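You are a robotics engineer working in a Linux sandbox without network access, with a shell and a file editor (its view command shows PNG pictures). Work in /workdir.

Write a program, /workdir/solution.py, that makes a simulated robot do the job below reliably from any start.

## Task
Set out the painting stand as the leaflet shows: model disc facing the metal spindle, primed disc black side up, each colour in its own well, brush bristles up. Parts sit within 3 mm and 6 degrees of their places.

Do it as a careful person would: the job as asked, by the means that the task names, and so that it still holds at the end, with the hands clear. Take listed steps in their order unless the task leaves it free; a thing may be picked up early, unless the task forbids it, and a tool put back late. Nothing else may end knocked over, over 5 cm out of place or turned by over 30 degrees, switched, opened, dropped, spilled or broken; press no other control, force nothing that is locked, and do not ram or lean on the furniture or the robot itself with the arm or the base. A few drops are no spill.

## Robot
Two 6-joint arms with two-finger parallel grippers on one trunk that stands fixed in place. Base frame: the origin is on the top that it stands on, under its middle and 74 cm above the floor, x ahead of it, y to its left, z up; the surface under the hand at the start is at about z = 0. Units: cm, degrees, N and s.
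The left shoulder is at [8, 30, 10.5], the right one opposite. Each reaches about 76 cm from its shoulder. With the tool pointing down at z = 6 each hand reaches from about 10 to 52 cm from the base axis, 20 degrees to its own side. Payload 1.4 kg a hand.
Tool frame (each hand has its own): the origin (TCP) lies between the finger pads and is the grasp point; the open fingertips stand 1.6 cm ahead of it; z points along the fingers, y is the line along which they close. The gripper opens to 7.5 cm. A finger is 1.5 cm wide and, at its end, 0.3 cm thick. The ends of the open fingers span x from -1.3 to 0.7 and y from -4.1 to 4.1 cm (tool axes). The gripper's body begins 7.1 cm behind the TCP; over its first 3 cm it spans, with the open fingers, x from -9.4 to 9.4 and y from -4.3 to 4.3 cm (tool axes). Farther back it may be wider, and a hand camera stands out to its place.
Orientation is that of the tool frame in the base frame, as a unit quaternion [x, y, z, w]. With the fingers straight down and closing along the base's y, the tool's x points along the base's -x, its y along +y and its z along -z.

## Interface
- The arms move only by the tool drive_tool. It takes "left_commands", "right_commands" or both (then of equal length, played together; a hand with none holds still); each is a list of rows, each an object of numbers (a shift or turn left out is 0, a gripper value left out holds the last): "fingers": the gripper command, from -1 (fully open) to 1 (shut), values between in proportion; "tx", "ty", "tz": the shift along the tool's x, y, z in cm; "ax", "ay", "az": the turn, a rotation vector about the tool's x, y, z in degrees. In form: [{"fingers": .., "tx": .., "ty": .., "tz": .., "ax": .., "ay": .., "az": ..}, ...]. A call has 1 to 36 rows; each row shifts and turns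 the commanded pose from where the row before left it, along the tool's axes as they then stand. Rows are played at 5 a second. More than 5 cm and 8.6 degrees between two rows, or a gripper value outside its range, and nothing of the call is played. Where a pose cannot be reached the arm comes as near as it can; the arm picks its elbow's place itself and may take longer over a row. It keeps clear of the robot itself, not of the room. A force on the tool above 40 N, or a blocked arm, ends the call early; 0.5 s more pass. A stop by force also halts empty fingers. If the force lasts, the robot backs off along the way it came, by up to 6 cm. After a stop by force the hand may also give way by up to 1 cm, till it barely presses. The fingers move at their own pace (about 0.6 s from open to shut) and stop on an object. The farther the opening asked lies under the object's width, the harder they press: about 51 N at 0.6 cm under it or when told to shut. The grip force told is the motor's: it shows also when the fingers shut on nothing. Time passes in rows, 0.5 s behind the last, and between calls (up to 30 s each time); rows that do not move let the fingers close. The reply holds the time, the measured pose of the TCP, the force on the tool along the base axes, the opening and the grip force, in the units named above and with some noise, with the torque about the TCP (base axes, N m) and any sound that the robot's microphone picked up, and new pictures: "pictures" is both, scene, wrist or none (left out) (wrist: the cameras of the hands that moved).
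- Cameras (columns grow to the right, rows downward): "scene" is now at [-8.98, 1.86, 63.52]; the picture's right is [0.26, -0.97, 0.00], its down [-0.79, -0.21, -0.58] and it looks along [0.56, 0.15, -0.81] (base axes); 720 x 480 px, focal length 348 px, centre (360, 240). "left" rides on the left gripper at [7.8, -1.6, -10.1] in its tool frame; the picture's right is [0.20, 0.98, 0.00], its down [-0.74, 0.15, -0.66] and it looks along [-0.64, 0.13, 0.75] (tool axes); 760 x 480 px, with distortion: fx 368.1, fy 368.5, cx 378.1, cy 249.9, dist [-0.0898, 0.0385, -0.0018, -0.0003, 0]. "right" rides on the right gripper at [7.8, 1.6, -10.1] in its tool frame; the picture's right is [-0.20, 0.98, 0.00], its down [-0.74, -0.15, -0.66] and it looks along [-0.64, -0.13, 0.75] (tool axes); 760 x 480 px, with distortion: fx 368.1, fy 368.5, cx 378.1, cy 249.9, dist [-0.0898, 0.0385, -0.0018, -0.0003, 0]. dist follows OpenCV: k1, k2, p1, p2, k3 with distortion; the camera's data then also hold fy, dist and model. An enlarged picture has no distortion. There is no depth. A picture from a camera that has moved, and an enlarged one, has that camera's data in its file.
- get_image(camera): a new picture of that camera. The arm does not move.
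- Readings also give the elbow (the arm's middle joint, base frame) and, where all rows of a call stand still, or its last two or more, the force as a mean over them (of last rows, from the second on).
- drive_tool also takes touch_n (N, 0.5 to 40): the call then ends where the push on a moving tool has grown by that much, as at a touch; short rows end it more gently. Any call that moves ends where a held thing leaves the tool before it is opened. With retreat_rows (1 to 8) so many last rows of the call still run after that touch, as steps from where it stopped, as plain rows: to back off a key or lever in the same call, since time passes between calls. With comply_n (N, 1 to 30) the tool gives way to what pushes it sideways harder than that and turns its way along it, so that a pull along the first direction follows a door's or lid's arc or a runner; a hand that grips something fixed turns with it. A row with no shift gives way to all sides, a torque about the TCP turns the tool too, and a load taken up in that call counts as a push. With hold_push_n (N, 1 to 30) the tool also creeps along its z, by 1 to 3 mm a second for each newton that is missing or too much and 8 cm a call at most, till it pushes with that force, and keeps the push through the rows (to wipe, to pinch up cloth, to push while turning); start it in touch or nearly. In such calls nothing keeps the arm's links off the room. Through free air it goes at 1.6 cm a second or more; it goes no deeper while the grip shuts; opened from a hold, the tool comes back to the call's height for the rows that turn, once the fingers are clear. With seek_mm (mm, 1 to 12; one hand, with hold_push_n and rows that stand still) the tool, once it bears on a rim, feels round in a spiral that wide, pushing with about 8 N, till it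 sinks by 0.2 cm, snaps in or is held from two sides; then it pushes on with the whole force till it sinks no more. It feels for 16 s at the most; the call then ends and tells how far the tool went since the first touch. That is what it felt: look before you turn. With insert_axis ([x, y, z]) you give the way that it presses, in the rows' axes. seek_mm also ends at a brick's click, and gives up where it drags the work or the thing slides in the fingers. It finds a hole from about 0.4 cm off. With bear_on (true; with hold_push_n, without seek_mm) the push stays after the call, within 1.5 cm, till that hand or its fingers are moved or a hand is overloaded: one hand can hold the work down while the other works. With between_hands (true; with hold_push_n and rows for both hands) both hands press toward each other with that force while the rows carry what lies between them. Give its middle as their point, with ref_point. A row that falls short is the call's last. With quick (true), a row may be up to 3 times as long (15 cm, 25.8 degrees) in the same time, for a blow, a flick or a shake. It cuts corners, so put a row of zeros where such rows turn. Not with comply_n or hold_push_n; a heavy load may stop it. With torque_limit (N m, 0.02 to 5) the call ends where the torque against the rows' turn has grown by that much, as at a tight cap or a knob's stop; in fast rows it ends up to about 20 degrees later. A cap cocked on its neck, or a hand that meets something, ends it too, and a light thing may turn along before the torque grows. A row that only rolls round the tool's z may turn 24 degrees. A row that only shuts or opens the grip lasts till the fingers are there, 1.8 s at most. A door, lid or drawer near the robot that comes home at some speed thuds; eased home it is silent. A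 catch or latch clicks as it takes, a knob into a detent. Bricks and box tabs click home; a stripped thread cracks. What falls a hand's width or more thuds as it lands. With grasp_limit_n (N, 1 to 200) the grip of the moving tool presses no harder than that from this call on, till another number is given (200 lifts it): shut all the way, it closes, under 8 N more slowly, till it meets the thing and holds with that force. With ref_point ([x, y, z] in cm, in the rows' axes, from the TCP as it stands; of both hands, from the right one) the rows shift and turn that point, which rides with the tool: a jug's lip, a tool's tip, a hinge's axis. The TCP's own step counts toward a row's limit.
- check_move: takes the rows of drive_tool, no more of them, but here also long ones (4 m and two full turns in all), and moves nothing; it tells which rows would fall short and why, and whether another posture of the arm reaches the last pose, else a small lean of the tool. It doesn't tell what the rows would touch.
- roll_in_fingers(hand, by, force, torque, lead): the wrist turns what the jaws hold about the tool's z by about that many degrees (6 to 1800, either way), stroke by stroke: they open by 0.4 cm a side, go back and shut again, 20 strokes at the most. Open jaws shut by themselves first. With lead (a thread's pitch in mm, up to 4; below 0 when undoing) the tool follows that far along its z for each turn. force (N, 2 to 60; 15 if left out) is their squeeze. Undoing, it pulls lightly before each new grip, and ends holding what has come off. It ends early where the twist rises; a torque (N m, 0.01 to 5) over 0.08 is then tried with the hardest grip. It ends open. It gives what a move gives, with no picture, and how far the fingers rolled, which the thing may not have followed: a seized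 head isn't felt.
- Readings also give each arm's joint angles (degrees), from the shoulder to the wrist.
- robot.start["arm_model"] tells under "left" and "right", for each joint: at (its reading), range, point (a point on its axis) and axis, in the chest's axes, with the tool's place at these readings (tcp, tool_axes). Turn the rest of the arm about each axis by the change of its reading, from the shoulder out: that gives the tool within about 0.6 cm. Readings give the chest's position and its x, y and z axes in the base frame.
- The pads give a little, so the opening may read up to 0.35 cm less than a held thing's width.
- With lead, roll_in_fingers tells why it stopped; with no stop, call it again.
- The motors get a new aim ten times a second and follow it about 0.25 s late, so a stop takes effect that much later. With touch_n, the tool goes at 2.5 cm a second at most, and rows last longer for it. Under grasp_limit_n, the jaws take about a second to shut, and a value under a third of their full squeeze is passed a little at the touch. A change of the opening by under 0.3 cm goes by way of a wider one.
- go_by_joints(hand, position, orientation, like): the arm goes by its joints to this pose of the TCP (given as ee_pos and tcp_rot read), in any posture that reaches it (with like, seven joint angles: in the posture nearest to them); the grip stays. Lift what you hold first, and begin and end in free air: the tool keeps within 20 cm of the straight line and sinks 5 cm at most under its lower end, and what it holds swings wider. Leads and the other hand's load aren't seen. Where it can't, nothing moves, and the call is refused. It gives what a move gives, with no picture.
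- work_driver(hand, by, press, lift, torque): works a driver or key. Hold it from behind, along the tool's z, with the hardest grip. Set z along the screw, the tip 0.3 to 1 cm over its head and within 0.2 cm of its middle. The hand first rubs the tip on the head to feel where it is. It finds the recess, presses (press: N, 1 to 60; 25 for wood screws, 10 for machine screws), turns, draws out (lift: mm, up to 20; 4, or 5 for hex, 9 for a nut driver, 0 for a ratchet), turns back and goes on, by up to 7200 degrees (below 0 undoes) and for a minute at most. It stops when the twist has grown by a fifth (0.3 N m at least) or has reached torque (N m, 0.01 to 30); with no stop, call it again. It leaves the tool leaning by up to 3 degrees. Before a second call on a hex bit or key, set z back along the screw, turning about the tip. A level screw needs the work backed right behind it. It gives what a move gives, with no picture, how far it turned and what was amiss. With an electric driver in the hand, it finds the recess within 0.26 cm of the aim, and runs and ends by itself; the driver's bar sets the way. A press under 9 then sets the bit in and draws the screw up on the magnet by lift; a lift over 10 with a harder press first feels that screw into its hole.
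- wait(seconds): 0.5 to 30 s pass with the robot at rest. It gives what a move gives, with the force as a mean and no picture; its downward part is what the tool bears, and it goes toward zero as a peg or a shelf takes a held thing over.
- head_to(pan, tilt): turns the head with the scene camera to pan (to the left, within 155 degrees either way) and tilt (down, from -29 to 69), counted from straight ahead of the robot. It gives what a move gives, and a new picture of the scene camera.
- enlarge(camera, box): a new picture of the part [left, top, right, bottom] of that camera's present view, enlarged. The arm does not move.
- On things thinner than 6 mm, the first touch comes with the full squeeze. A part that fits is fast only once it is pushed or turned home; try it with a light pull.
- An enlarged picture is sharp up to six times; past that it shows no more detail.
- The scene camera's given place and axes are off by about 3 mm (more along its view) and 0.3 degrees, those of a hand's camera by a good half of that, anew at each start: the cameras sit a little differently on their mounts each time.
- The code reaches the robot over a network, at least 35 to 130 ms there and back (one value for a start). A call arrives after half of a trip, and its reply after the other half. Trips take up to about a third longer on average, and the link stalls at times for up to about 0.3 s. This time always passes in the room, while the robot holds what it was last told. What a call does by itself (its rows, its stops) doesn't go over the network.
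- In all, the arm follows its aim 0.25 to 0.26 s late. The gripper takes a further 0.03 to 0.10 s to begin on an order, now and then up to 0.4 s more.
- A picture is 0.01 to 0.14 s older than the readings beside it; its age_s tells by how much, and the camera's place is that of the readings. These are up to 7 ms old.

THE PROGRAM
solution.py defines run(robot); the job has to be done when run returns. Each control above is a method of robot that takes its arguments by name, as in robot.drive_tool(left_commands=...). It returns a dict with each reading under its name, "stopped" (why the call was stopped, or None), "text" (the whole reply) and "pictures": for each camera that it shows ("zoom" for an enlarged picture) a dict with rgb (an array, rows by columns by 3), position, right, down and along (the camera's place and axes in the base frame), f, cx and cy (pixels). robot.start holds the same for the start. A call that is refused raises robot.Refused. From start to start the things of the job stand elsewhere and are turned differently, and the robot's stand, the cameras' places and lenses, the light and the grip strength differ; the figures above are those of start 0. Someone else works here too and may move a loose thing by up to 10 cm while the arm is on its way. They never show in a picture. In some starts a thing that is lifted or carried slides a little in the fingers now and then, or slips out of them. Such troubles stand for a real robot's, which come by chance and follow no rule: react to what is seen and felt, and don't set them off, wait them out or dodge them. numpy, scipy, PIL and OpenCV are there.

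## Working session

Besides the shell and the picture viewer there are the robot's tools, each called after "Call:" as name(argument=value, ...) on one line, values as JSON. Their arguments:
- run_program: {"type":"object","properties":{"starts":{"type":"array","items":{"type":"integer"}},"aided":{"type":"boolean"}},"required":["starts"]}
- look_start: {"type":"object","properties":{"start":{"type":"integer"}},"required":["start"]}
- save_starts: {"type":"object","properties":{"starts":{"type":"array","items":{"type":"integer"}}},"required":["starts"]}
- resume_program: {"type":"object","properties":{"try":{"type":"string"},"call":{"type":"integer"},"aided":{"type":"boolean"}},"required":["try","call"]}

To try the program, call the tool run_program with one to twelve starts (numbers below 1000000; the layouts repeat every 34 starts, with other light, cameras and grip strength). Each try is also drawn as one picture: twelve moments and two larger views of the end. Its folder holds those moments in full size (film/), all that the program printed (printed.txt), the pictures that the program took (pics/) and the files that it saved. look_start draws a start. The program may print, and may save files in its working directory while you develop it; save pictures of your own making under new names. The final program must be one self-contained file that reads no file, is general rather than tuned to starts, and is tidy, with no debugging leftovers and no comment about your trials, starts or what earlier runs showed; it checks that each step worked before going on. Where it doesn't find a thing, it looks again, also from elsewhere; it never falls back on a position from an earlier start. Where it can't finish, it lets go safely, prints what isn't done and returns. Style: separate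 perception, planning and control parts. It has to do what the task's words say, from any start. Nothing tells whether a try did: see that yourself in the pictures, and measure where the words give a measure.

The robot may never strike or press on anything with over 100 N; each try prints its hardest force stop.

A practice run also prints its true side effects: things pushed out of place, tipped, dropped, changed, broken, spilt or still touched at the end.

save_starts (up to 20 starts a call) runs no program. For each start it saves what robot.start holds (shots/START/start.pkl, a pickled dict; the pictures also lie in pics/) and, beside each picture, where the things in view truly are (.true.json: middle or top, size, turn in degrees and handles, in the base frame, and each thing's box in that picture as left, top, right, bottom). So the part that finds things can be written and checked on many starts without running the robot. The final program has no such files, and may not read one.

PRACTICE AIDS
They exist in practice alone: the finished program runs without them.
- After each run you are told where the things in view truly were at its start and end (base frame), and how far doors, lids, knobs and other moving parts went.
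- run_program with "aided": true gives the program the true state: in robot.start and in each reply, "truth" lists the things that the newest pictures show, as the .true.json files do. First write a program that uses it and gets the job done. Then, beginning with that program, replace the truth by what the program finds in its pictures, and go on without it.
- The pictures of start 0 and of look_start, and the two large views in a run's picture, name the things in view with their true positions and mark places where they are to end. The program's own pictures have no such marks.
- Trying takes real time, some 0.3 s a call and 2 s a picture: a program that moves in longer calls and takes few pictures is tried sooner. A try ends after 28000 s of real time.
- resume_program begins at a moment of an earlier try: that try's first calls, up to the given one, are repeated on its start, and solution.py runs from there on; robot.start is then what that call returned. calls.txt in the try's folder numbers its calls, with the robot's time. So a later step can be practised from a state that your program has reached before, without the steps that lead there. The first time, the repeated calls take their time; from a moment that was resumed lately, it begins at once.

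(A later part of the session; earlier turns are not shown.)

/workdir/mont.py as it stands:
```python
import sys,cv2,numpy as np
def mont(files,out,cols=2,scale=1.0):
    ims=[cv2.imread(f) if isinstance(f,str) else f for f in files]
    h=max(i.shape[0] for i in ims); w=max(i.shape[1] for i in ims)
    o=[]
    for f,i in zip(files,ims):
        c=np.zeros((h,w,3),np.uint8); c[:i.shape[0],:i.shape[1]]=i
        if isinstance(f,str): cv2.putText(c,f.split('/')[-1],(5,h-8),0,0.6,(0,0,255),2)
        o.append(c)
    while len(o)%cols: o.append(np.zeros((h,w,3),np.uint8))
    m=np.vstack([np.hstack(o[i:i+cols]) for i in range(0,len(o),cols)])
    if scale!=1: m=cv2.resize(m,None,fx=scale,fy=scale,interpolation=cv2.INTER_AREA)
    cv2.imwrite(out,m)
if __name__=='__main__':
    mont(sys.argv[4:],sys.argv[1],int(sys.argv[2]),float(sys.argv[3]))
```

```bash
cd /workdir && head -c 15000 runs/008_start23/log.txt | cut -c1-190
```

```text
  1     4 follow -> left 3 [  0. -35. 105.  21.   0.   0.] lag [ 0.01 -0.05 -0.06] 7.5
  2    11 follow -> right 3 [  0. -35. 105.  20.   0.  -0.] lag [-0.06  0.01 -0.08] 7.5
  3    11   loc1 stand head q 0.91 sh 1.00 obj 1.78 90.1 cam 0.12 0.1
  3    11   loc2 stand head q 0.23 sh 1.00 obj 6.89 0.3 cam 0.24 0.1
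  3    11   loc3 stand head q 0.42 sh 1.00 obj 2.27 6.2 cam 0.12 0.2
  4    11   loc4 stand head q 0.97 sh 1.00 obj 0.12 0.1 cam 0.19 0.2
  4    11  find -> stand [ 32.12 -16.04  -0.01] [-0. -0.  1.]
  4    11   loc5 board head q 0.78 sh 1.00 obj 1.15 90.1 cam 0.00 0.0
  4    11   loc6 board head q 0.41 sh 0.79 obj 7.25 174.5 cam 0.00 0.0
  4    11   loc7 board head q 0.31 sh 0.93 obj 6.40 140.7 cam 0.00 0.0
  5    11   loc8 board head q 0.87 sh 1.00 obj 0.16 0.1 cam 0.01 0.0
  5    11  find -> board [ 32.38 -46.49  -0.1 ] [ 0. -0.  1.]
  5    11   loc9 leaflet head q 0.85 sh 1.00 obj 5.27 23.3 cam 0.00 0.0
  5    11   loc10 leaflet head q 0.43 sh 1.00 obj 2.48 22.4 cam 0.00 0.0
  5    11   loc11 leaflet head q 0.19 sh 0.91 obj 4.39 24.9 cam 0.00 0.0
  5    11   loc12 leaflet head q 0.22 sh 0.91 obj 6.82 15.1 cam 0.00 0.0
  5    11   loc13 leaflet head q 0.27 sh 1.00 obj 3.47 19.0 cam 0.00 0.0
  6    11   loc14 leaflet head q 0.71 sh 1.00 obj 0.11 0.0 cam 0.01 0.0
  6    11  find -> leaflet [48.64 -7.65 -0.07] [0. 0. 1.]
  6    11   loc15 holder head q 0.70 sh 1.00 obj 4.10 94.8 cam 0.00 0.0
  6    11   loc16 holder head q 0.60 sh 1.00 obj 10.01 85.2 cam 0.00 0.0
  7    11   loc17 holder head q 0.92 sh 1.00 obj 0.07 0.1 cam 0.01 0.0
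  7    11  find -> holder [30.55 10.18 -0.04] [-0. -0.  1.]
  8    11   loc18 disc head q 0.99 sh 0.72 obj 0.23 2.9 cam 0.00 0.0
  9    11   loc19 disc head q 0.98 sh 0.72 obj 0.20 2.7 cam 0.00 0.0
  9    11  find -> model disc [34.22  9.84  6.97] [-1.    0.08  0.05]
 10    11   loc20 disc head q 0.99 sh 0.72 obj 0.23 2.9 cam 0.00 0.0
 10    11  find -> primed disc [27.28 10.43  6.96] [-1.    0.08  0.05]
 11    11   loc21 jar head q 0.44 sh 1.00 obj 0.56 2.8 cam 0.00 0.0
 11    11   loc22 jar head q 0.48 sh 1.00 obj 0.32 0.8 cam 0.00 0.0
 11    11   loc23 jar head q 0.49 sh 1.00 obj 0.03 0.9 cam 0.00 0.0
 12    11   loc24 jar head q 0.57 sh 1.00 obj 1.05 72.5 cam 0.00 0.0
 12    11   loc25 jar head q 0.54 sh 1.00 obj 0.07 0.3 cam 0.00 0.0
 12    11   loc26 jar head q 0.42 sh 1.00 obj 0.03 0.5 cam 0.00 0.0
 13    11   loc27 jar head q 0.87 sh 0.71 obj 1.52 0.4 cam 0.00 0.0
 13    11   loc28 jar head q 0.94 sh 0.69 obj 0.09 0.9 cam 0.00 0.0
 13    11   loc29 jar head q 0.68 sh 0.71 obj 0.17 4.8 cam 0.00 0.0
 13    11  find -> white [ 11.75 -59.61   2.18] [-0.01  0.01  1.  ]
 14    11   loc30 jar head q 0.91 sh 1.00 obj 0.67 144.2 cam 0.00 0.0
 14    11   loc31 jar head q 0.92 sh 1.00 obj 0.04 0.0 cam 0.00 0.0
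 14    11   loc32 jar head q 0.67 sh 1.00 obj 0.20 2.2 cam 0.00 0.0
 14    11  find -> blue [ 17.56 -50.86   2.21] [-0.01  0.01  1.  ]
 15    11   loc33 jar head q 0.93 sh 1.00 obj 0.26 1.1 cam 0.00 0.0
 15    11   loc34 jar head q 0.93 sh 1.00 obj 0.00 0.0 cam 0.00 0.0
 15    11   loc35 jar head q 0.66 sh 1.00 obj 0.13 4.0 cam 0.00 0.0
 15    11  find -> green [ 44.71 -65.07   2.03] [-0.02  0.01  1.  ]
 16    11   loc36 jar head q 0.91 sh 0.90 obj 0.65 144.0 cam 0.00 0.0
 16    11   loc37 jar head q 0.91 sh 0.90 obj 0.04 0.1 cam 0.00 0.0
 16    11   loc38 jar head q 0.65 sh 0.89 obj 0.23 4.2 cam 0.00 0.0
 16    11  find -> violet [ 31.41 -50.34   2.95] [-0.01  0.01  1.  ]
 17    11   loc39 jar head q 0.90 sh 0.96 obj 0.87 180.0 cam 0.00 0.0
 17    11   loc40 jar head q 0.90 sh 1.00 obj 0.04 0.1 cam 0.00 0.0
 17    11   loc41 jar head q 0.67 sh 1.00 obj 0.21 2.3 cam 0.00 0.0
 17    11  find -> red [ 36.71 -36.76   3.1 ] [-0.02  0.01  1.  ]
 18    11   loc42 jar head q 0.90 sh 0.89 obj 0.85 72.0 cam 0.00 0.0
 18    11   loc43 jar head q 0.90 sh 0.89 obj 0.05 0.0 cam 0.00 0.0
 18    11   loc44 jar head q 0.59 sh 0.90 obj 0.14 4.3 cam 0.00 0.0
 18    11  find -> yellow [ 39.96 -54.28   3.01] [-0.01  0.01  1.  ]
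 19    11   loc45 brush head q 0.95 sh 0.82 obj 0.06 5.3 cam 0.00 0.0
 19    11  find -> brush [ 40.13 -42.88   9.74] [-0. -0.  1.]
 19    11 survey -> missing []
 20    11 survey -> missing []
 20    11 calibrate left
 21    32  follow -> left 1 [-43.  49.  41.  73.  17. -81.] lag [-0.06  0.2   0.19] 7.5
 22    32  loc46 stand hand q 0.74 sh 0.36 obj 0.00 0.0 cam 2.74 7.4
 24    41  follow -> left 2 [-88.  25. 104.  28. -71.  85.] lag [ 0.08 -0.01  0.2 ] 7.5
 25    41  loc47 stand hand q 0.90 sh 0.94 obj 0.00 0.0 cam 0.28 0.8
 27    53  follow -> left 3 [ -1.  20. 107.  34.  78. -69.] lag [-0.07 -0.04  0.03] 7.5
 28    53  loc48 stand hand q 0.82 sh 0.84 obj 0.00 0.0 cam 0.83 0.8
 29    60  follow -> left 2 [-49.  -9.  95.  52.   6.  83.] lag [ 0.08 -0.06 -0.2 ] 7.5
 30    60  loc49 stand hand q 0.87 sh 0.79 obj 0.00 0.0 cam 0.22 0.4
 31    66  follow -> left 1 [-78.   5. 109.  24. -42. -80.] lag [-0.05  0.02  0.26] 7.5
 32    66  loc50 stand hand q 0.84 sh 0.41 obj 0.00 0.0 cam 0.38 0.4
 33    72  follow -> left 2 [-14. -10. 120.  82.  69.  -2.] lag [-0.    0.03  0.05] 7.5
 34    72  loc51 stand hand q 0.74 sh 0.94 obj 0.00 0.0 cam 0.05 0.7
 35    78  follow -> left 1 [-97.   3.  80.  74. -32.  -3.] lag [ 0.03  0.08 -0.01] 7.5
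 36    78  loc52 stand hand q 0.78 sh 0.68 obj 0.00 0.0 cam 0.33 0.4
 37    83  follow -> left 3 [  1. -35. 105.  20.   1.  -0.] lag [ 0.01  0.14 -0.  ] 7.5
 37    83 calibrate -> [-0.55  0.02 -0.07 -3.06 -1.77 -2.63  0.    0.83 -0.35  0.87  0.47  0.56 -4.11  0.58 -0.08  0.43 -1.2  -0.17  0.32 -1.35  0.93 -0.58  0.87  0.3 ]
 37    83 calibrate right
 38    89  follow -> right 1 [ 38.  14.  81.  82.  11. -42.] lag [-0.13  0.06  0.01] 7.5
 39    89  loc53 stand hand q 0.91 sh 0.43 obj 0.00 0.0 cam 0.64 0.4
 40    97  follow -> right 1 [-21. -32. 154.  29. -66.  96.] lag [ 0.02  0.06 -0.09] 7.5
 41    97  loc54 stand hand q 0.92 sh 0.68 obj 0.00 0.0 cam 0.32 1.0
 43   109  follow -> right 3 [ 84.  16. 109.  77.  51. -93.] lag [-0.08 -0.09 -0.18] 7.5
 44   109  loc55 stand hand q 0.95 sh 0.94 obj 0.00 0.0 cam 0.20 0.5
 45   116  follow -> right 1 [ 77. -16. 112.  69.  39.  36.] lag [-0.08  0.02  0.01] 7.5
 46   116  loc56 stand hand q 0.89 sh 0.49 obj 0.00 0.0 cam 0.24 0.5
 47   123  follow -> right 1 [-33.  -2. 115.  77. -39. 103.] lag [-0.01  0.13  0.02] 7.5
 48   123  loc57 stand hand q 0.91 sh 0.82 obj 0.00 0.0 cam 0.09 0.3
 50   133  follow -> right 2 [ -12.  -38.  123.   76.  -36. -108.] lag [-0.05 -0.03  0.06] 7.5
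 51   133  loc58 stand hand q 0.96 sh 0.55 obj 0.00 0.0 cam 0.19 0.2
 52   139  follow -> right 2 [-23. -11. 135.  67. -68.   5.] lag [-0.05  0.04 -0.08] 7.5
 53   139  loc59 stand hand q 0.91 sh 0.69 obj 0.00 0.0 cam 0.03 0.4
 54   145  follow -> right 1 [  0. -35. 105.  20.   0.   0.] lag [ 0.02  0.15 -0.21] 7.5
 54   145 calibrate -> [-0.    0.18  0.21 -0.31  0.04 -0.03  0.   -0.22  0.14  1.53  0.68  0.29 -0.37 -0.03 -0.4  -0.17 -1.6  -0.    1.3  -1.12 -0.38  0.21  0.95  0.29]
 55   145 survey -> missing []
 55   145 move model disc ======== real 143
 55   145  first_stop -> 1.1 right [34.22  9.84  6.97] 
 55   145  grip right
 57   151   follow -> right 1 [ 47.  29.  66.  62. -20. -33.] lag [-0.02  0.   -0.04] 3.17
 58   151   loc60 disc hand q 1.00 sh 0.72 obj 0.17 0.5 cam 0.03 0.0
 59   152   glide -> [34.24  6.45 13.11] err [-0.01 -0.07  0.15] 0.4 F [-5.6, -4.2, -3.2] 3.17
 60   153   glide -> [34.23  7.86 10.69] err [-0.17  0.03  0.21] 0.2 F [-1.7, -2.4, -0.9] 3.17
 61   154   glide -> [34.23  7.86 10.69] err [0.03 0.02 0.08] 0.3 F [2.0, 1.5, 2.5] 3.17
 62   155  grip -> width 0.03
 63   156      truth model flower disc [34.5, 9.9, 9.7] -94.0 87
 63   156  glide -> [34.21  7.92 13.66] err [-0.04  0.03 -0.31] 0.2 F [-6.9, -6.4, -4.2] 0.03
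 63   156  put_down right
 64   159       truth model flower disc [39.5, -7.6, 9.5] -89.0 90
 64   159   follow -> right 2 [ 25.  19.  81.  67. -28. -62.] lag [-0.12  0.06 -0.29] 0.03
 65   159   loc61 stand hand q 0.95 sh 0.18 obj 0.00 0.0 cam 0.09 0.3
 65   159   measure_hold  0.03
 66   159    loc62 disc hand q 0.91 sh 0.63 obj 0.26 0.6 cam 0.02 0.0
 66   159    loc63 disc head q 0.98 sh 0.86 obj 0.16 0.6 cam 0.13 0.1
 66   159   measure_hold -> slid [ 0.04 -0.   -0.1  -0.19 -0.11 -0.21] drift [-0.04  0.03  0.06  0.06  0.13  0.1 ]
 67   161       truth model flower disc [39.5, -7.6, 9.3] -90.0 90
 67   161   glide -> [39.51 -9.64 13.13] err [-0.21  0.09 -0.24] 0.7 F [1.9, 0.5, 0.3] 0.03
 68   162       truth model flower disc [39.7, -7.7, 9.4] -90.0 90
 68   162   glide -> [39.51 -9.64 13.13] err [-0.06 -0.02 -0.18] 0.2 F [-1.8, 0.1, -2.6] 0.03
 69   162       truth model flower disc [39.7, -7.6, 9.6] -90.0 90
 69   162   glide -> [39.51 -9.64 13.13] err [ 0.01 -0.01 -0.02] 0.1 F [-1.6, 0.1, -2.0] 0.03
 70   163       truth model flower disc [39.9, -7.6, 9.4] -90.0 90
 70   163   glide -> [39.51 -9.64 12.53] err [0.09 0.07 0.35] 0.2 F [0.3, -0.1, 0.7] 0.03
 71   164       truth model flower disc [39.8, -7.6, 8.9] -90.0 90
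 71   164   glide -> [39.51 -9.64 12.53] err [ 0.06  0.02 -0.09] 0.1 F [6.0, 1.6, 1.8] 0.03
 72   165   glide -> [39.51 -9.64 12.53] err [ 0.01  0.01 -0.14] 0.0 F [1.8, 0.9, -0.1] 0.03
 73   166   glide -> [39.51 -9.64 12.53] err [-0.04  0.07 -0.08] 0.1 F [-4.6, -1.3, -2.5] 0.03
 74   166       truth model flower disc [39.7, -7.7, 9.0] -90.0 90
 74   166   glide -> [39.51 -9.64 12.53] err [-0.05 -0.05 -0.04] 0.2 F [-1.4, 0.1, -0.5] 0.03
 75   167       truth model flower disc [39.8, -7.7, 8.6] -90.0 90
 75   167   glide -> [39.51 -9.64 11.73] err [ 0.02 -0.1   0.35] 0.3 F [2.2, 0.8, 0.7] 0.03
 76   169       truth model flower disc [39.8, -7.8, 7.8] -90.0 90
 76   169   glide -> [39.51 -9.64 11.03] err [-0.02 -0.09  0.29] 0.2 F [1.4, 0.8, 0.4] 0.03
 77   170       truth model flower disc [39.8, -7.8, 7.1] -90.0 90
 77   170   glide -> [39.51 -9.64 10.28] err [ 0.   -0.12  0.3 ] 0.3 F [0.9, 1.2, 0.4] 0.03
 78   171      truth model flower disc [39.8, -7.3, 6.9] -90.0 90
 79   173   glide -> [ 39.5  -11.61  13.87] err [ 0.06 -0.14 -0.11] 0.6 F [-0.5, 1.0, -1.1] 3.23
 80   177 follow -> right 1 [  1. -35. 105.  20.   1.  -0.] lag [ 0.02  0.28 -0.17] 3.23
 82   177   loc64 disc head q 0.99 sh 0.76 obj 0.46 0.4 cam 0.00 0.0
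 82   177  find -> model disc [39.44 -7.3   6.88] [-1.   -0.    0.01] off [-0.34  0.18  0.07]
 83   177   loc65 disc head q 1.00 sh 0.72 obj 0.02 0.1 cam 0.00 0.0
 83   177  find -> primed disc [27.27 10.42  6.98] [-1.    0.08  0.05]
 83   177 survey -> missing []
 83   177 move primed disc ======== real 177
 83   177  first_stop -> 3.2 left [27.27 10.42  6.98] 
 83   177  grip left
 85   184   follow -> left 1 [-22.   1. 100.  78.  33.  74.] lag [0.26 0.12 0.12] 3.17
 86   184   loc66 disc hand q 0.98 sh 0.68 obj 0.14 0.4 cam 0.03 0.0
 87   186   glide -> [27.94 14.06 13.29] err [0.21 0.21 0.08] 0.4 F [1.2, -0.3, 2.9] 3.17
 88   187   glide -> [27.7  12.78 11.04] err [0.07 0.13 0.22] 0.6 F [1.1, 0.4, 1.4] 3.17
 89   188   glide -> [27.7  12.78 11.04] err [-0.06 -0.05 -0.25] 0.7 F [-0.8, 1.1, -0.5] 3.17
 90   189   glide -> [27.7  12.78 11.04] err [ 0.03 -0.07 -0.13] 0.4 F [-0.5, 0.4, 0.7] 3.17
 91   189   glide -> [27.7  12.78 11.04] err [0.07 0.01 0.05] 0.4 F [5.0, -2.0, 2.1] 3.17
 92   191  grip -> width 0.03
 93   192      truth primed black disc [27.5, 10.5, 9.9] -95.0 87
 93   192  glide -> [27.68 12.74 14.12] err [-0.08  0.01 -0.08] 0.0 F [-0.1, -0.3, -2.7] 0.03
 93   192  put_down left
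 94   199       truth primed black disc [29.6, -7.9, 11.9] -30.0 4
 94   199   follow -> left 2 [-28.  25. 133. -54.  64. -79.] lag [0.14 0.16 0.06] 0.03
 95   199   loc67 stand hand q 0.82 sh 0.76 obj 0.00 0.0 cam 0.21 0.3
 95   199   measure_hold  0.03
 96   199    loc68 disc hand q 0.93 sh 0.63 obj 0.07 0.3 cam 0.04 0.0
 96   199    loc69 disc head q 0.99 sh 0.90 obj 0.01 2.3 cam 0.07 0.1
 96   199   measure_hold -> slid [ 0.22  0.   -0.05  0.04 -1.95 -0.07] drift [-0.   -0.01 -0.1  -0.01 -0.1  -0.07]
 97   200       truth primed black disc [29.5, -8.1, 10.9] -32.0 4
 97   200   glide -> [29.6  -3.41 11.2 ] err [ 0.01  0.2  -0.13] 0.5 F [-1.7, 0.6, 1.0] 0.03
 98   201       truth primed black disc [29.7, -8.2, 10.8] -32.0 5
 98   201   glide -> [29.6  -3.41 11.2 ] err [ 0.09 -0.02 -0.14] 0.3 F [-0.5, 0.1, -3.7] 0.03
 99   202       truth primed black disc [29.7, -8.3, 11.2] -32.0 4
 99   202   glide -> [29.6  -3.41 11.2 ] err [ 0.13 -0.02  0.13] 0.2 F [1.4, -0.2, -1.7] 0.03
100   203       truth primed black disc [29.5, -8.3, 11.1] -32.0 4
100   203   glide -> [29.6  -3.41 11.2 ] err [-0.11 -0.05  0.02] 0.3 F [0.8, -0.9, 0.2] 0.03
101   204       truth primed black disc [29.4, -8.2, 10.8] -32.0 4
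101   204   glide -> [29.6  -3.41 10.6 ] err [-0.17 -0.06  0.28] 0.6 F [2.6, -0.1, 2.0] 0.03
102   204       truth primed black disc [29.4, -8.2, 10.3] -32.0 4
102   204   glide -> [29.6  -3.41 10.6 ] err [-0.07  0.   -0.13] 0.2 F [2.3, -0.7, -2.6] 0.03
103   205   glide -> [29.6  -3.41 10.6 ] err [ 0.03  0.04 -0.19] 0.3 F [-4.2, 1.4, 1.8] 0.03
104   206   glide -> [29.6  -3.41 10.6 ] err [-0.06 -0.06 -0.12] 0.4 F [-3.4, 1.1, -0.1] 0.03
105   207       truth primed black disc [29.5, -8.3, 10.6] -32.0 4
105   207   glide -> [29.6  -3.41 10.6 ] err [ 0.11 -0.03  0.16] 0.3 F [-1.0, 0.0, -0.7] 0.03
106   208       truth primed black disc [29.5, -8.3, 10.1] -32.0 4
106   208   glide -> [29.6  -3.41  9.8 ] err [ 0.01 -0.11  0.39] 0.7 F [0.2, -0.6, -2.0] 0.03
107   209       truth primed black disc [29.4, -8.2, 11.7] -32.0 4
107   209   glide -> [29.6  -3.41 11.92] err [-0.08 -0.03 -0.11] 0.2 F [-1.3, -0.1, -1.7] 0.03
107   209   SETBACK the primed disc met something on its way down
108   214     truth primed black disc [40.3, 30.1, 44.7] 15.0 84
108   214 follow -> left 1 [  0. -35. 105.  20.   0.  -1.] lag [ 0.21 -0.08 -0.31] 0.03
109   214   loc70 holder head q 0.77 sh 1.00 obj 0.94 85.3 cam 0.00 0.0
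109   214   loc71 holder head q 0.58 sh 0.80 obj 3.78 97.3 cam 0.00 0.0
109   214   loc72 holder head q 0.52 sh 1.00 obj 11.02 94.3 cam 0.00 0.0
110   214   loc73 holder head q 0.94 sh 1.00 obj 0.06 0.1 cam 0.01 0.0
110   214  find -> holder [30.55 10.18 -0.05] [-0. -0.  1.]
110   214 survey -> missing []
110   214 move primed disc ======== real 217
110   214  put_down left
111   222       truth primed black disc [29.8, -8.1, 12.0] -31.0 4
111   222   follow -> left 1 [-28.  26. 131. -52.  66. -78.] lag [0.15 0.03 0.24] 0.03
112   222   loc74 stand hand q 0.85 sh 0.77 obj 0.00 0.0 cam 0.08 0.1
112   222   measure_hold  0.03
113   222    loc75 disc hand q 0.93 sh 0.64 obj 0.03 0.1 cam 0.03 0.0
113   222    loc76 disc head q 0.98 sh 0.90 obj 0.02 2.5 cam 0.09 0.1
113   222   measure_hold -> slid [ 0.21  0.   -0.01 -0.02 -2.63 -0.02] drift [-0.01  0.01 -0.05 -0.07 -0.05 -0.07]
114   224       truth primed black disc [29.3, -8.2, 11.0] -34.0 4
114   224   glide -> [29.81 -3.44 11.2 ] err [-0.11  0.12 -0.08] 0.4 F [-2.0, -1.9, -2.9] 0.03
115   224       truth primed black disc [29.5
```

```bash
cd /workdir && tail -c +15000 runs/008_start23/log.txt | grep -v " loc[0-9]* .* head" | grep -v "glide\|survey\|truth" | cut -c1-170 | head -150
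```

```text
5, -8.4, 11.2] -35.0 4
124   238 follow -> left 1 [ -0. -35. 105.  20.  -0.  -0.] lag [ 0.07 -0.03 -0.22] 3.23
126   238  find -> primed disc [29.12 -8.23  8.58] [-0. -0.  1.] off [-0.01 -0.19  0.21]
126   238 move white ======== real 239
126   238  first_stop -> 1.8 right [ 11.75 -59.61   2.18] 
126   238  grip right
128   244   follow -> right 1 [-78.   4. 107.  59.   0.  -3.] lag [0.06 0.16 0.16] 5.72
129   244   loc78 jar hand q 0.01 sh 1.00 obj 0.10 0.1 cam 0.04 0.0
129   244   SETBACK the white is not where it was
130   249 follow -> right 1 [  1. -35. 105.  20.   1.  -0.] lag [ 0.03  0.24 -0.35] 5.72
140   249  find -> white None
149   249  find -> white None
150   266 follow -> left 1 [-35.  -0.  75.  40.   0.   0.] lag [0.03 0.19 0.05] 3.23
159   266  find -> white None
167   266  find -> white None
168   280 follow -> left 1 [ 0.  1. 74. 60.  0. -0.] lag [ 0.25  0.04 -0.  ] 3.23
169   282 follow -> right 1 [ 0. -0. 75. 60.  0.  0.] lag [-0.01  0.12 -0.03] 5.72
172   284  find -> white [  2.99 -63.79   2.29] [-0.01  0.02  1.  ]
175   289 follow -> left 1 [  0. -35. 105.  20.  -0.   0.] lag [ 0.05  0.09 -0.08] 3.23
176   291 follow -> right 1 [  1. -35. 105.  20.   1.   0.] lag [ 0.05  0.21 -0.21] 5.72
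176   291 move white ======== real 320
176   291  first_stop -> 1.8 right [  2.99 -63.79   2.29] 
176   291  grip right
178   298   follow -> right 1 [-95.   0. 112.  46.  -2.  -5.] lag [0.1  0.13 0.04] 5.72
179   298   loc184 jar hand q 0.90 sh 1.00 obj 0.27 0.2 cam 0.18 0.1
184   304  grip -> width 3.85
185   306  put_down right
186   313   follow -> right 2 [ 14.   7. 103.  51.  -1.  -1.] lag [-0.16  0.06 -0.33] 3.85
187   313   loc185 stand hand q 0.94 sh 0.30 obj 0.00 0.0 cam 0.04 0.2
187   313   measure_hold  3.85
188   313    loc186 jar hand q 0.89 sh 0.84 obj 0.08 1.6 cam 0.02 0.0
188   313   measure_hold -> slid [-0.1  -0.    0.04  0.03  1.65 -0.02] drift [ 0.01 -0.07 -0.03 -0.05  0.06  0.18]
202   330 follow -> right 1 [  1. -34. 105.  20.   1.  -0.] lag [ 0.29  0.23 -0.38] 5.65
204   330  find -> white [ 38.26 -21.73   3.87] [-0.02  0.    1.  ] off [-0.11 -0.26  0.38]
204   330 move blue ======== real 359
204   330  first_stop -> 1.8 right [ 17.56 -50.86   2.21] 
204   330  grip right
206   336   follow -> right 1 [-60.  -9. 120.  59.  -1.  -9.] lag [ 0.    0.06 -0.01] 5.65
207   336   loc191 jar hand q 0.88 sh 1.00 obj 0.21 0.7 cam 0.08 0.0
210   340  grip -> width 3.88
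211   342  put_down right
212   346   follow -> right 2 [ 2. 14. 94. 66.  5. 31.] lag [-0.13  0.15 -0.2 ] 3.88
213   346   loc192 stand hand q 0.83 sh 0.20 obj 0.00 0.0 cam 0.04 0.1
213   346   measure_hold  3.88
214   346    loc193 jar hand q 0.73 sh 0.90 obj 0.23 6.3 cam 0.04 0.0
214   346   measure_hold -> slid [ 0.32  0.01 -0.15  0.74 -6.22 -0.09] drift [ 0.    0.    0.01  0.04  0.02 -0.04]
214   346  put_down right
215   349   follow -> right 1 [-1. 17. 90. 70.  2. 43.] lag [-0.03  0.13 -0.27] 3.88
216   349   loc195 stand hand q 0.85 sh 0.26 obj 0.00 0.0 cam 0.05 0.2
216   349   measure_hold  3.88
217   349    loc196 jar hand q 0.74 sh 0.91 obj 0.03 0.4 cam 0.04 0.0
217   349   measure_hold -> slid [ 0.01  0.01 -0.02  0.43  0.06 -0.01] drift [ 0.03  0.07  0.01  0.04  0.03 -0.14]
230   362   SETBACK the blue met something on its way down
231   366 follow -> right 1 [  1. -34. 105.  21.   1.   0.] lag [ 0.29  0.13 -0.89] 3.88
232   366 move blue ======== real 400
232   366  put_down right
233   371   follow -> right 1 [-2. 17. 91. 70.  2. 43.] lag [ 0.02  0.21 -0.24] 3.88
234   371   loc198 stand hand q 0.82 sh 0.25 obj 0.00 0.0 cam 0.06 0.1
234   371   measure_hold  3.88
235   371    loc199 jar hand q 0.75 sh 0.91 obj 0.02 0.2 cam 0.04 0.0
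235   371   measure_hold -> slid [ 0.01  0.01 -0.02  0.13 -0.12  0.01] drift [ 0.03  0.09  0.01 -0.03  0.03 -0.1 ]
249   384   SETBACK the blue met something on its way down
250   389 follow -> right 1 [  0. -35. 106.  21.   0.   0.] lag [ 0.18  0.05 -1.1 ] 3.88
251   389 move blue ======== real 429
251   389  put_down right
252   393   follow -> right 1 [-2. 17. 90. 70.  2. 43.] lag [-0.    0.13 -0.28] 3.88
253   393   loc201 stand hand q 0.84 sh 0.26 obj 0.00 0.0 cam 0.03 0.1
253   393   measure_hold  3.88
254   393    loc202 jar hand q 0.74 sh 0.91 obj 0.01 0.1 cam 0.04 0.0
254   393   measure_hold -> slid [ 0.    0.01 -0.    0.09  0.01  0.01] drift [ 0.02  0.06 -0.   -0.01  0.01 -0.07]
268   407   SETBACK the blue met something on its way down
269   411 follow -> right 1 [  0. -35. 106.  21.   0.   0.] lag [ 0.13  0.01 -1.12] 3.88
270   411 move green ======== real 454
270   411  first_stop -> 2.1 right [ 44.71 -65.07   2.03] 
270   411  grip right
272   417   follow -> right 1 [-46.  34.  72.  46. -14. -27.] lag [-0.    0.08 -0.04] 5.67
273   417   loc204 jar hand q 0.86 sh 1.00 obj 0.18 0.4 cam 0.05 0.1
278   422  grip -> width 3.85
279   424  put_down right
280   429   follow -> right 2 [ 20. -15. 125.  42.   9.  18.] lag [-0.21  0.02 -0.53] 3.85
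281   429   loc205 stand hand q 0.71 sh 0.44 obj 0.00 0.0 cam 0.01 0.1
281   429   measure_hold  3.85
282   429    loc206 jar hand q 0.94 sh 0.83 obj 0.11 2.0 cam 0.01 0.0
282   429   measure_hold -> slid [-0.11 -0.   -0.01  0.32  1.68 -0.19] drift [ 0.02 -0.02 -0.    0.05 -0.18  0.04]
292   439   SETBACK the green met something on its way down
293   442 follow -> right 1 [  1. -35. 106.  21.   1.   0.] lag [ 0.12  0.22 -1.27] 3.85
295   442  find -> stand [ 32.11 -16.03  -0.01] [-0. -0.  1.]
296   442  find -> blue [ 29.22 -27.39   5.35] [-0.37  0.31  0.88]
296   442 move green ======== real 490
296   442  put_down right
297   448   follow -> right 1 [ 11. -15. 125.  43. -17. -29.] lag [ 0.02 -0.01 -0.27] 3.85
298   448   loc213 stand hand q 0.89 sh 0.32 obj 0.00 0.0 cam 0.06 0.2
298   448   measure_hold  3.85
299   448    loc214 jar hand q 0.95 sh 0.83 obj 0.02 0.4 cam 0.00 0.0
299   448   measure_hold -> slid [-0.02  0.    0.   -0.12  0.37  0.07] drift [ 0.03 -0.04 -0.04  0.07 -0.02  0.11]
314   465 follow -> right 1 [  2. -35. 105.  20.   1.  -0.] lag [ 0.12  0.47 -0.47] 5.65
316   465  find -> green [ 31.82 -21.65   3.92] [-0.01  0.    1.  ] off [-0.19 -0.29  0.44]
317   468 follow -> right 1 [  0. -35. 105.  20.   0.  -0.] lag [ 0.17  0.1  -0.48] 5.65
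317   468 move violet ======== real 515
317   468  first_stop -> 1.8 right [ 31.41 -50.34   2.95] 
317   468  grip right
319   474   follow -> right 2 [-38.  10. 100.  60.   1.   1.] lag [-0.05 -0.   -0.12] 5.65
320   474   loc219 jar hand q 0.87 sh 1.00 obj 0.12 0.2 cam 0.02 0.0
324   479  grip -> width 3.88
325   480  put_down right
326   484   follow -> right 2 [  2.  -1. 110.  63.   3.  17.] lag [-0.32 -0.34 -0.16] 3.88
327   484   loc220 stand hand q 0.88 sh 0.22 obj 0.00 0.0 cam 0.02 0.1
327   484   measure_hold  3.88
328   484    loc221 jar hand q 0.91 sh 0.76 obj 0.03 0.3 cam 0.01 0.0
328   484   measure_hold -> slid [ 0.01 -0.01 -0.04  0.03  0.2  -0.01] drift [ 0.02 -0.04 -0.03  0.06 -0.03  0.04]
329   486    SETBACK the right arm fell short
330   490  SETBACK the right arm fell short
330   490 END real 539 cpu 67
```

```bash
cd /workdir && awk '$1>=179 && $1<=231' runs/008_start23/log.txt | grep -v " loc[0-9]* " | cut -c1-150; tail -12 runs/008_start23/log.txt | cut -c1-250; cat runs/008_start23/calls.txt | tail -4 | cut -c1-600
```

```text
180   299   glide -> [  2.93 -62.41   7.74] err [0.05 0.25 0.06] 0.3 F [-0.1, 0.1, 0.7] 5.72
181   301   glide -> [  2.97 -64.03   3.54] err [-0.06  0.22  0.23] 0.3 F [-0.5, 0.1, 1.2] 5.72
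182   301   glide -> [  2.97 -64.03   3.54] err [-0.04  0.15 -0.17] 0.4 F [0.0, 0.6, -0.7] 5.72
183   302   glide -> [  2.97 -64.03   3.54] err [ 0.03 -0.1  -0.06] 0.2 F [0.7, 2.4, -0.2] 5.72
184   304  grip -> width 3.85
185   306      truth white paint jar [3.2, -64.1, 7.3] 52.0 1
185   306  glide -> [  3.01 -64.15   8.98] err [ 0.13 -0.01 -0.53] 0.8 F [-0.6, 1.1, -1.3] 3.85
185   306  put_down right
186   313       truth white paint jar [38.7, -21.8, 8.8] 157.0 1
186   313   follow -> right 2 [ 14.   7. 103.  51.  -1.  -1.] lag [-0.16  0.06 -0.33] 3.85
187   313   measure_hold  3.85
188   313   measure_hold -> slid [-0.1  -0.    0.04  0.03  1.65 -0.02] drift [ 0.01 -0.07 -0.03 -0.05  0.06  0.18]
189   315       truth white paint jar [38.6, -21.8, 5.6] 157.0 1
189   315   glide -> [ 38.52 -21.83   6.99] err [-0.18 -0.02 -0.33] 0.8 F [5.2, 0.9, 0.3] 3.85
190   316       truth white paint jar [38.8, -21.7, 5.7] 157.0 1
190   316   glide -> [ 38.52 -21.83   6.99] err [ 0.03  0.05 -0.23] 0.2 F [1.1, 0.3, 0.1] 3.85
191   316       truth white paint jar [38.7, -21.8, 5.9] 157.0 1
191   316   glide -> [ 38.52 -21.83   6.99] err [-0.01  0.02 -0.07] 0.2 F [0.2, 0.1, -1.6] 3.85
192   317       truth white paint jar [38.8, -21.7, 5.7] 157.0 1
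192   317   glide -> [ 38.52 -21.83   6.39] err [0.08 0.03 0.36] 0.3 F [0.8, -0.6, 0.1] 3.85
193   318       truth white paint jar [38.7, -21.7, 5.3] 158.0 1
193   318   glide -> [ 38.52 -21.83   6.39] err [-0.11  0.12 -0.02] 0.4 F [0.9, 0.0, 1.9] 3.85
194   319   glide -> [ 38.52 -21.83   6.39] err [-0.05 -0.05 -0.03] 0.2 F [0.0, 0.0, -0.1] 3.85
195   320   glide -> [ 38.52 -21.83   6.39] err [ 0.   -0.03 -0.05] 0.2 F [1.4, 1.0, -0.2] 3.85
196   320   glide -> [ 38.52 -21.83   6.39] err [-0.07  0.05 -0.02] 0.4 F [-4.0, -1.0, -2.3] 3.85
197   322       truth white paint jar [38.8, -21.8, 4.7] 157.0 1
197   322   glide -> [ 38.52 -21.83   5.59] err [ 0.02 -0.09  0.13] 0.5 F [3.4, 0.7, 0.0] 3.85
198   323       truth white paint jar [38.8, -21.8, 4.0] 157.0 1
198   323   glide -> [ 38.52 -21.83   4.89] err [ 0.01 -0.09  0.1 ] 0.4 F [-0.1, 0.4, 0.2] 3.85
199   324       truth white paint jar [38.7, -21.8, 3.7] 157.0 1
199   324   glide -> [ 38.52 -21.83   4.64] err [-0.02 -0.02  0.16] 0.4 F [0.5, -0.7, -0.5] 3.85
201   327   glide -> [ 36.61 -22.39   9.86] err [ 0.15  0.03 -0.19] 0.3 F [-0.9, -1.5, -2.5] 5.65
202   330 follow -> right 1 [  1. -34. 105.  20.   1.  -0.] lag [ 0.29  0.23 -0.38] 5.65
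204   330  find -> white [ 38.26 -21.73   3.87] [-0.02  0.    1.  ] off [-0.11 -0.26  0.38]
204   330 survey -> missing []
204   330 move blue ======== real 359
204   330  first_stop -> 1.8 right [ 17.56 -50.86   2.21] 
204   330  grip right
206   336   follow -> right 1 [-60.  -9. 120.  59.  -1.  -9.] lag [ 0.    0.06 -0.01] 5.65
208   338   glide -> [ 17.   -50.35   7.83] err [0.07 0.14 0.11] 0.1 F [1.3, -0.9, 1.1] 5.65
209   339   glide -> [ 17.54 -51.04   3.42] err [0.02 0.03 0.11] 0.2 F [0.8, -0.2, 0.8] 5.65
210   340  grip -> width 3.88
211   342      truth blue paint jar [17.7, -50.9, 7.4] 162.0 0
211   342  glide -> [ 17.52 -50.99   8.91] err [-0.03  0.17 -0.38] 0.4 F [-1.2, 2.5, -3.2] 3.88
211   342  put_down right
212   346       truth blue paint jar [38.6, -28.4, 8.9] -177.0 2
212   346   follow -> right 2 [ 2. 14. 94. 66.  5. 31.] lag [-0.13  0.15 -0.2 ] 3.88
213   346   measure_hold  3.88
214   346   measure_hold -> slid [ 0.32  0.01 -0.15  0.74 -6.22 -0.09] drift [ 0.    0.    0.01  0.04  0.02 -0.04]
214   346  put_down right
215   349       truth blue paint jar [38.8, -28.4, 8.8] 169.0 7
215   349   follow -> right 1 [-1. 17. 90. 70.  2. 43.] lag [-0.03  0.13 -0.27] 3.88
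216   349   measure_hold  3.88
217   349   measure_hold -> slid [ 0.01  0.01 -0.02  0.43  0.06 -0.01] drift [ 0.03  0.07  0.01  0.04  0.03 -0.14]
218   351       truth blue paint jar [38.8, -28.5, 5.7] 168.0 7
218   351   glide -> [ 38.71 -28.65   6.88] err [-0.06  0.12 -0.12] 0.7 F [2.4, 0.2, -0.3] 3.88
219   351   glide -> [ 38.71 -28.65   6.88] err [ 0.1   0.02 -0.13] 0.3 F [5.8, 0.1, 0.2] 3.88
220   352   glide -> [ 38.71 -28.65   6.88] err [ 0.08  0.02 -0.14] 0.4 F [2.3, 0.7, -0.9] 3.88
221   353   glide -> [ 38.71 -28.65   6.88] err [-0.06 -0.03 -0.1 ] 0.4 F [1.1, 0.4, -0.7] 3.88
222   354       truth blue paint jar [38.7, -28.7, 5.3] 168.0 7
222   354   glide -> [ 38.71 -28.65   6.28] err [-0.18  0.   -0.01] 0.4 F [-5.0, -0.6, -2.3] 3.88
223   355   glide -> [ 38.71 -28.65   6.28] err [-0.04 -0.15  0.02] 0.3 F [-2.6, 0.0, -0.8] 3.88
224   356       truth blue paint jar [38.9, -28.7, 5.3] 168.0 7
224   356   glide -> [ 38.71 -28.65   6.28] err [ 0.04 -0.03  0.05] 0.2 F [-2.2, -0.1, -0.9] 3.88
225   356   glide -> [ 38.71 -28.65   6.28] err [ 0.05 -0.01  0.05] 0.2 F [0.3, -0.1, -0.6] 3.88
226   357   glide -> [ 38.71 -28.65   6.28] err [0.03 0.02 0.04] 0.2 F [0.0, -1.8, -0.1] 3.88
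227   358       truth blue paint jar [38.8, -28.6, 4.4] 168.0 7
227   358   glide -> [ 38.71 -28.65   5.48] err [-0.09  0.06 -0.09] 0.3 F [2.6, -1.4, 0.4] 3.88
228   359       truth blue paint jar [38.8, -28.6, 3.9] 168.0 7
228   359   glide -> [ 38.71 -28.65   4.78] err [-0.08  0.14  0.11] 0.5 F [-4.1, -0.8, -0.2] 3.88
229   360   glide -> [ 38.71 -28.65   4.53] err [-0.07  0.13  0.36] 0.6 F [0.6, -0.2, 2.7] 3.88
230   362       truth blue paint jar [38.8, -28.5, 8.5] 168.0 7
230   362   glide -> [ 38.71 -28.65  10.08] err [-0.04  0.23 -0.51] 0.5 F [-0.4, -1.5, -1.9] 3.88
230   362   SETBACK the blue met something on its way down
231   366     truth blue paint jar [39.0, -29.9, 40.7] -109.0 78
231   366 follow -> right 1 [  1. -34. 105.  21.   1.   0.] lag [ 0.29  0.13 -0.89] 3.88
326   484   follow -> right 2 [  2.  -1. 110.  63.   3.  17.] lag [-0.32 -0.34 -0.16] 3.88
327   484   loc220 stand hand q 0.88 sh 0.22 obj 0.00 0.0 cam 0.02 0.1
327   484   measure_hold  3.88
328   484    loc221 jar hand q 0.91 sh 0.76 obj 0.03 0.3 cam 0.01 0.0
328   484    loc222 jar head q 0.94 sh 0.21 obj 0.02 0.2 cam 0.09 0.1
328   484   measure_hold -> slid [ 0.01 -0.01 -0.04  0.03  0.2  -0.01] drift [ 0.02 -0.04 -0.03  0.06 -0.03  0.04]
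329   486       truth blue paint jar [31.8, -27.6, 4.4] 1.0 143
329   486       truth violet paint jar [35.4, -29.2, 7.0] -94.0 6
329   486    SETBACK the right arm fell short
330   490     truth violet paint jar [39.9, -30.2, 38.7] -86.0 71
330   490  SETBACK the right arm fell short
330   490 END real 539 cpu 67
327 483.9 s get_image
328 484.2 s enlarge
329 485.8 s drive_tool
330 489.5 s drive_tool
```

```bash
cd /workdir && grep -n "move \|SETBACK\|calibrate ->\|slid\| hand q\|first_stop\|hand_over\|REPLY" runs/008_start0/log.txt | cut -d: -f2- | sed 's/  */ /g; s/measure_hold -> //; s/obj 0.00 0.0 //' | cut -c1-140 | awk '$1<=420' | head -120
```

```text
 20 28 loc41 stand hand q 0.91 sh 0.54 cam 0.47 2.7
 22 34 loc42 stand hand q 0.97 sh 0.61 cam 0.41 0.9
 24 39 loc43 stand hand q 0.88 sh 0.69 cam 0.30 0.8
 26 47 loc44 stand hand q 0.96 sh 0.94 cam 0.03 0.3
 28 51 loc45 stand hand q 0.97 sh 0.70 cam 0.11 0.2
 30 56 loc46 stand hand q 0.81 sh 0.87 cam 0.23 0.3
 33 66 loc47 stand hand q 0.97 sh 0.58 cam 0.05 0.4
 34 74 calibrate -> [ 0.36 -0.03 0.01 -0.72 1. -0.44 0. 0.93 -0.12 1.43 0.43 -0.04 -1.01 0.71 -0.24 0.7 -1.02 0.11 -1.18 -0.17 -0.28 0.82 -0
 36 80 loc48 stand hand q 0.89 sh 0.62 cam 0.62 1.3
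 38 88 loc49 stand hand q 0.98 sh 0.74 cam 0.33 0.8
 40 93 loc50 stand hand q 0.89 sh 0.78 cam 0.38 0.9
 42 100 loc51 stand hand q 0.97 sh 0.60 cam 0.31 0.4
 44 108 loc52 stand hand q 0.92 sh 0.79 cam 0.23 0.2
 46 116 loc53 stand hand q 0.93 sh 0.82 cam 0.07 0.2
 49 127 loc54 stand hand q 0.98 sh 0.76 cam 0.04 0.1
 50 134 calibrate -> [-0.05 0.13 0.26 0.14 -0.55 -0.42 -0. 0.7 0.22 0.94 0.79 0.22 0.58 0.11 -0.31 -0.16 -1.62 -0.01 1.08 -0.97 0.01 -0.29 0
 51 134 move model disc ======== real 137
 51 134 first_stop -> 3.1 left [34.72 42.13 7.01] 
 54 141 loc55 disc hand q 0.96 sh 0.72 obj 0.19 0.7 cam 0.05 0.0
 60 149 loc56 stand hand q 0.93 sh 0.29 cam 0.03 0.2
 61 149 loc57 disc hand q 0.88 sh 0.53 obj 0.55 1.6 cam 0.10 0.1
 61 149 slid [-0.21 -0.02 0.26 -0.48 5.03 -0.22] drift [ 0.1 -0.13 0.02 0.04 0.06 -0. ]
 63 152 loc59 stand hand q 0.89 sh 0.28 cam 0.03 0.1
 64 152 loc60 disc hand q 0.90 sh 0.53 obj 0.32 0.4 cam 0.06 0.1
 64 152 slid [ 0.1 -0.01 0.03 0.03 -1.17 -0.19] drift [ 0.12 -0.05 0. 0.04 0.08 0.07]
 79 169 move primed disc ======== real 179
 79 169 first_stop -> 9.1 left [27.73 41.44 7.08] 
 82 177 loc64 disc hand q 0.97 sh 0.72 obj 0.28 0.4 cam 0.05 0.0
 86 182 hand_over left
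 89 189 loc65 disc hand q 0.89 sh 0.63 obj 0.69 3.5 cam 0.07 0.1
 89 189 slid [-0.25 0. 0.42 -0.24 -3.19 -0.43] drift [ 0.03 -0.02 0.02 0.06 0.02 -0.09]
 89 189 hand_over left
 91 189 loc67 disc hand q 0.83 sh 0.61 obj 0.19 0.5 cam 0.05 0.0
 91 189 slid [-0.15 -0. 0.1 -0.3 0.72 -0.53] drift [-0.02 -0.04 0. 0.06 -0.01 -0.18]
 94 199 loc69 disc hand q 0.93 sh 0.89 obj 0.20 0.9 cam 0.04 0.0
105 220 loc70 stand hand q 0.91 sh 0.21 cam 0.18 0.2
106 220 loc71 disc hand q 0.98 sh 0.65 obj 0.46 2.4 cam 0.04 0.0
106 220 slid [ 0.4 -0. -0.18 -0.29 -0.13 -0.15] drift [-0.09 -0.05 -0.04 0.13 -0.09 0.04]
109 226 move primed disc ======== real 255
111 234 loc77 stand hand q 0.93 sh 0.19 cam 0.11 0.1
112 234 loc78 disc hand q 0.95 sh 0.54 obj 0.66 4.1 cam 0.04 0.0
112 234 slid [ 0.51 -0. -0.17 0.02 1.49 -0.04] drift [-0.06 -0.04 -0.05 0.02 -0.03 0.13]
113 234 loc80 stand hand q 0.94 sh 0.19 cam 0.08 0.1
114 234 loc81 disc hand q 0.96 sh 0.53 obj 0.15 0.4 cam 0.02 0.0
114 234 slid [-0.19 0. 0.02 0. 2.71 0.01] drift [-0.06 -0.01 -0.02 0.02 -0.03 0.09]
128 253 move white ======== real 286
128 253 first_stop -> 2.3 right [11.44 -4.8 2.59] 
131 260 loc84 jar hand q 0.88 sh 1.00 obj 0.35 0.4 cam 0.07 0.0
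138 272 loc85 stand hand q 0.90 sh 0.25 cam 0.19 0.3
139 272 loc86 jar hand q 0.89 sh 0.85 obj 0.02 1.0 cam 0.00 0.0
139 272 slid [-0. 0. -0.03 -0.21 0.86 0.12] drift [ 0.04 0.17 0.01 -0.15 0.04 -0.06]
150 284 SETBACK the white met something on its way down
152 288 move white ======== real 320
154 293 loc88 stand hand q 0.92 sh 0.28 cam 0.09 0.1
155 293 loc89 jar hand q 0.88 sh 0.83 obj 0.04 0.3 cam 0.01 0.0
155 293 slid [-0. -0. 0.02 -0.01 0.02 0.01] drift [ 0.03 -0.08 -0.01 -0.01 -0.01 0.04]
167 306 SETBACK the white met something on its way down
169 310 move white ======== real 345
171 315 loc91 stand hand q 0.92 sh 0.28 cam 0.08 0.1
172 315 loc92 jar hand q 0.89 sh 0.84 obj 0.04 0.1 cam 0.02 0.0
172 315 slid [ 0. -0.01 0.02 -0.06 -0.1 0.03] drift [ 0.02 -0.1 -0.01 0.03 0.01 0.03]
183 327 SETBACK the white met something on its way down
185 331 move blue ======== real 370
185 331 first_stop -> 1.9 left [ 12.84 -12.66 2.42] 
188 338 loc94 jar hand q 0.85 sh 1.00 obj 0.23 1.2 cam 0.06 0.0
198 351 loc95 stand hand q 0.95 sh 0.24 cam 0.12 0.2
199 351 loc96 jar hand q 0.84 sh 0.84 obj 0.04 2.1 cam 0.02 0.0
199 351 slid [-0.08 -0.01 0.02 0.7 2.02 -0.26] drift [ 0.02 -0.17 0.01 0.19 0.05 0.07]
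217 372 move green ======== real 426
217 372 first_stop -> 2.0 right [13.87 19.46 2.42] 
220 380 loc101 jar hand q 0.87 sh 1.00 obj 0.30 1.0 cam 0.05 0.0
223 383 REPLY ["right hand out of reach, approached as far as the arm can: row 1 (row 1: the arm would meet the robot's body; short by 0.3 c
224 384 REPLY ["right hand out of reach, approached as far as the arm can: row 1 (row 1: the arm would meet the robot's body; short by 0.3 c
230 392 loc102 stand hand q 0.92 sh 0.35 cam 0.13 0.3
231 392 loc103 jar hand q 0.93 sh 0.83 obj 0.09 2.0 cam 0.01 0.0
231 392 slid [-0.04 0. -0.08 0.1 1.53 -0.05] drift [ 0.04 0.15 0.03 -0.01 -0.13 -0.23]
241 403 SETBACK the green met something on its way down
270 430 move green ======== real 515
272 435 loc174 stand hand q 0.96 sh 0.32 cam 0.08 0.1
273 435 loc175 jar hand q 0.94 sh 0.83 obj 0.01 0.5 cam 0.02 0.0
273 435 slid [-0.01 -0. -0.01 -0.06 0.46 0.04] drift [ 0.01 -0.08 -0.01 0.03 -0.02 0.06]
282 445 SETBACK the green met something on its way down
285 451 move green ======== real 542
287 456 loc177 stand hand q 0.93 sh 0.31 cam 0.08 0.1
288 456 loc178 jar hand q 0.93 sh 0.83 obj 0.02 0.0 cam 0.03 0.0
288 456 slid [ 0. -0. 0. -0.06 -0.01 0.04] drift [ 0. -0.1 -0.03 0.04 0.02 0.01]
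300 469 SETBACK the green met something on its way down
303 475 move violet ======== real 573
303 475 first_stop -> 2.3 right [ 25.79 -26.89 2.51] 
306 481 loc180 jar hand q 0.90 sh 0.64 obj 0.08 0.6 cam 0.02 0.0
316 494 loc181 stand hand q 0.93 sh 0.41 cam 0.03 0.0
317 494 loc182 jar hand q 0.91 sh 0.91 obj 0.06 0.9 cam 0.02 0.0
317 494 slid [ 0.04 -0.01 -0.05 0.11 1.14 -0.06] drift [-0.01 -0.05 -0.04 0.01 0.12 0.02]
405 574 move red ======== real 731
405 574 first_stop -> 2.0 right [ 41.59 -21.18 3.03] 
408 579 loc364 jar hand q 0.89 sh 0.94 obj 0.04 0.4 cam 0.01 0.0
410 582 SETBACK the right arm fell short
```

```bash
cd /workdir && cat locs.py && python3 locs.py start23 186 193 194 206 46 49
```

```text
"""locs.py RUNDIR k k k -> v/m.png with the overlays of these locate calls"""
import pickle,sys,cv2,glob
from mont import mont
def load(d):
    f=open(sorted(glob.glob(f'/workdir/runs/*{d}/locs.pkl'))[-1],'rb'); L={}
    try:
        while True: e=pickle.load(f); L[e[0]]=e
    except EOFError: return L
if __name__=='__main__':
    L=load(sys.argv[1]); ims=[cv2.putText(cv2.imdecode(L[int(k)][2],1),k,(5,25),0,.9,(255,0,0),2) for k in sys.argv[2:]]
    mont(ims,'/workdir/v/m.png',min(len(ims),2 if len(ims)<5 else 3),1 if len(ims)<5 else .8)
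```

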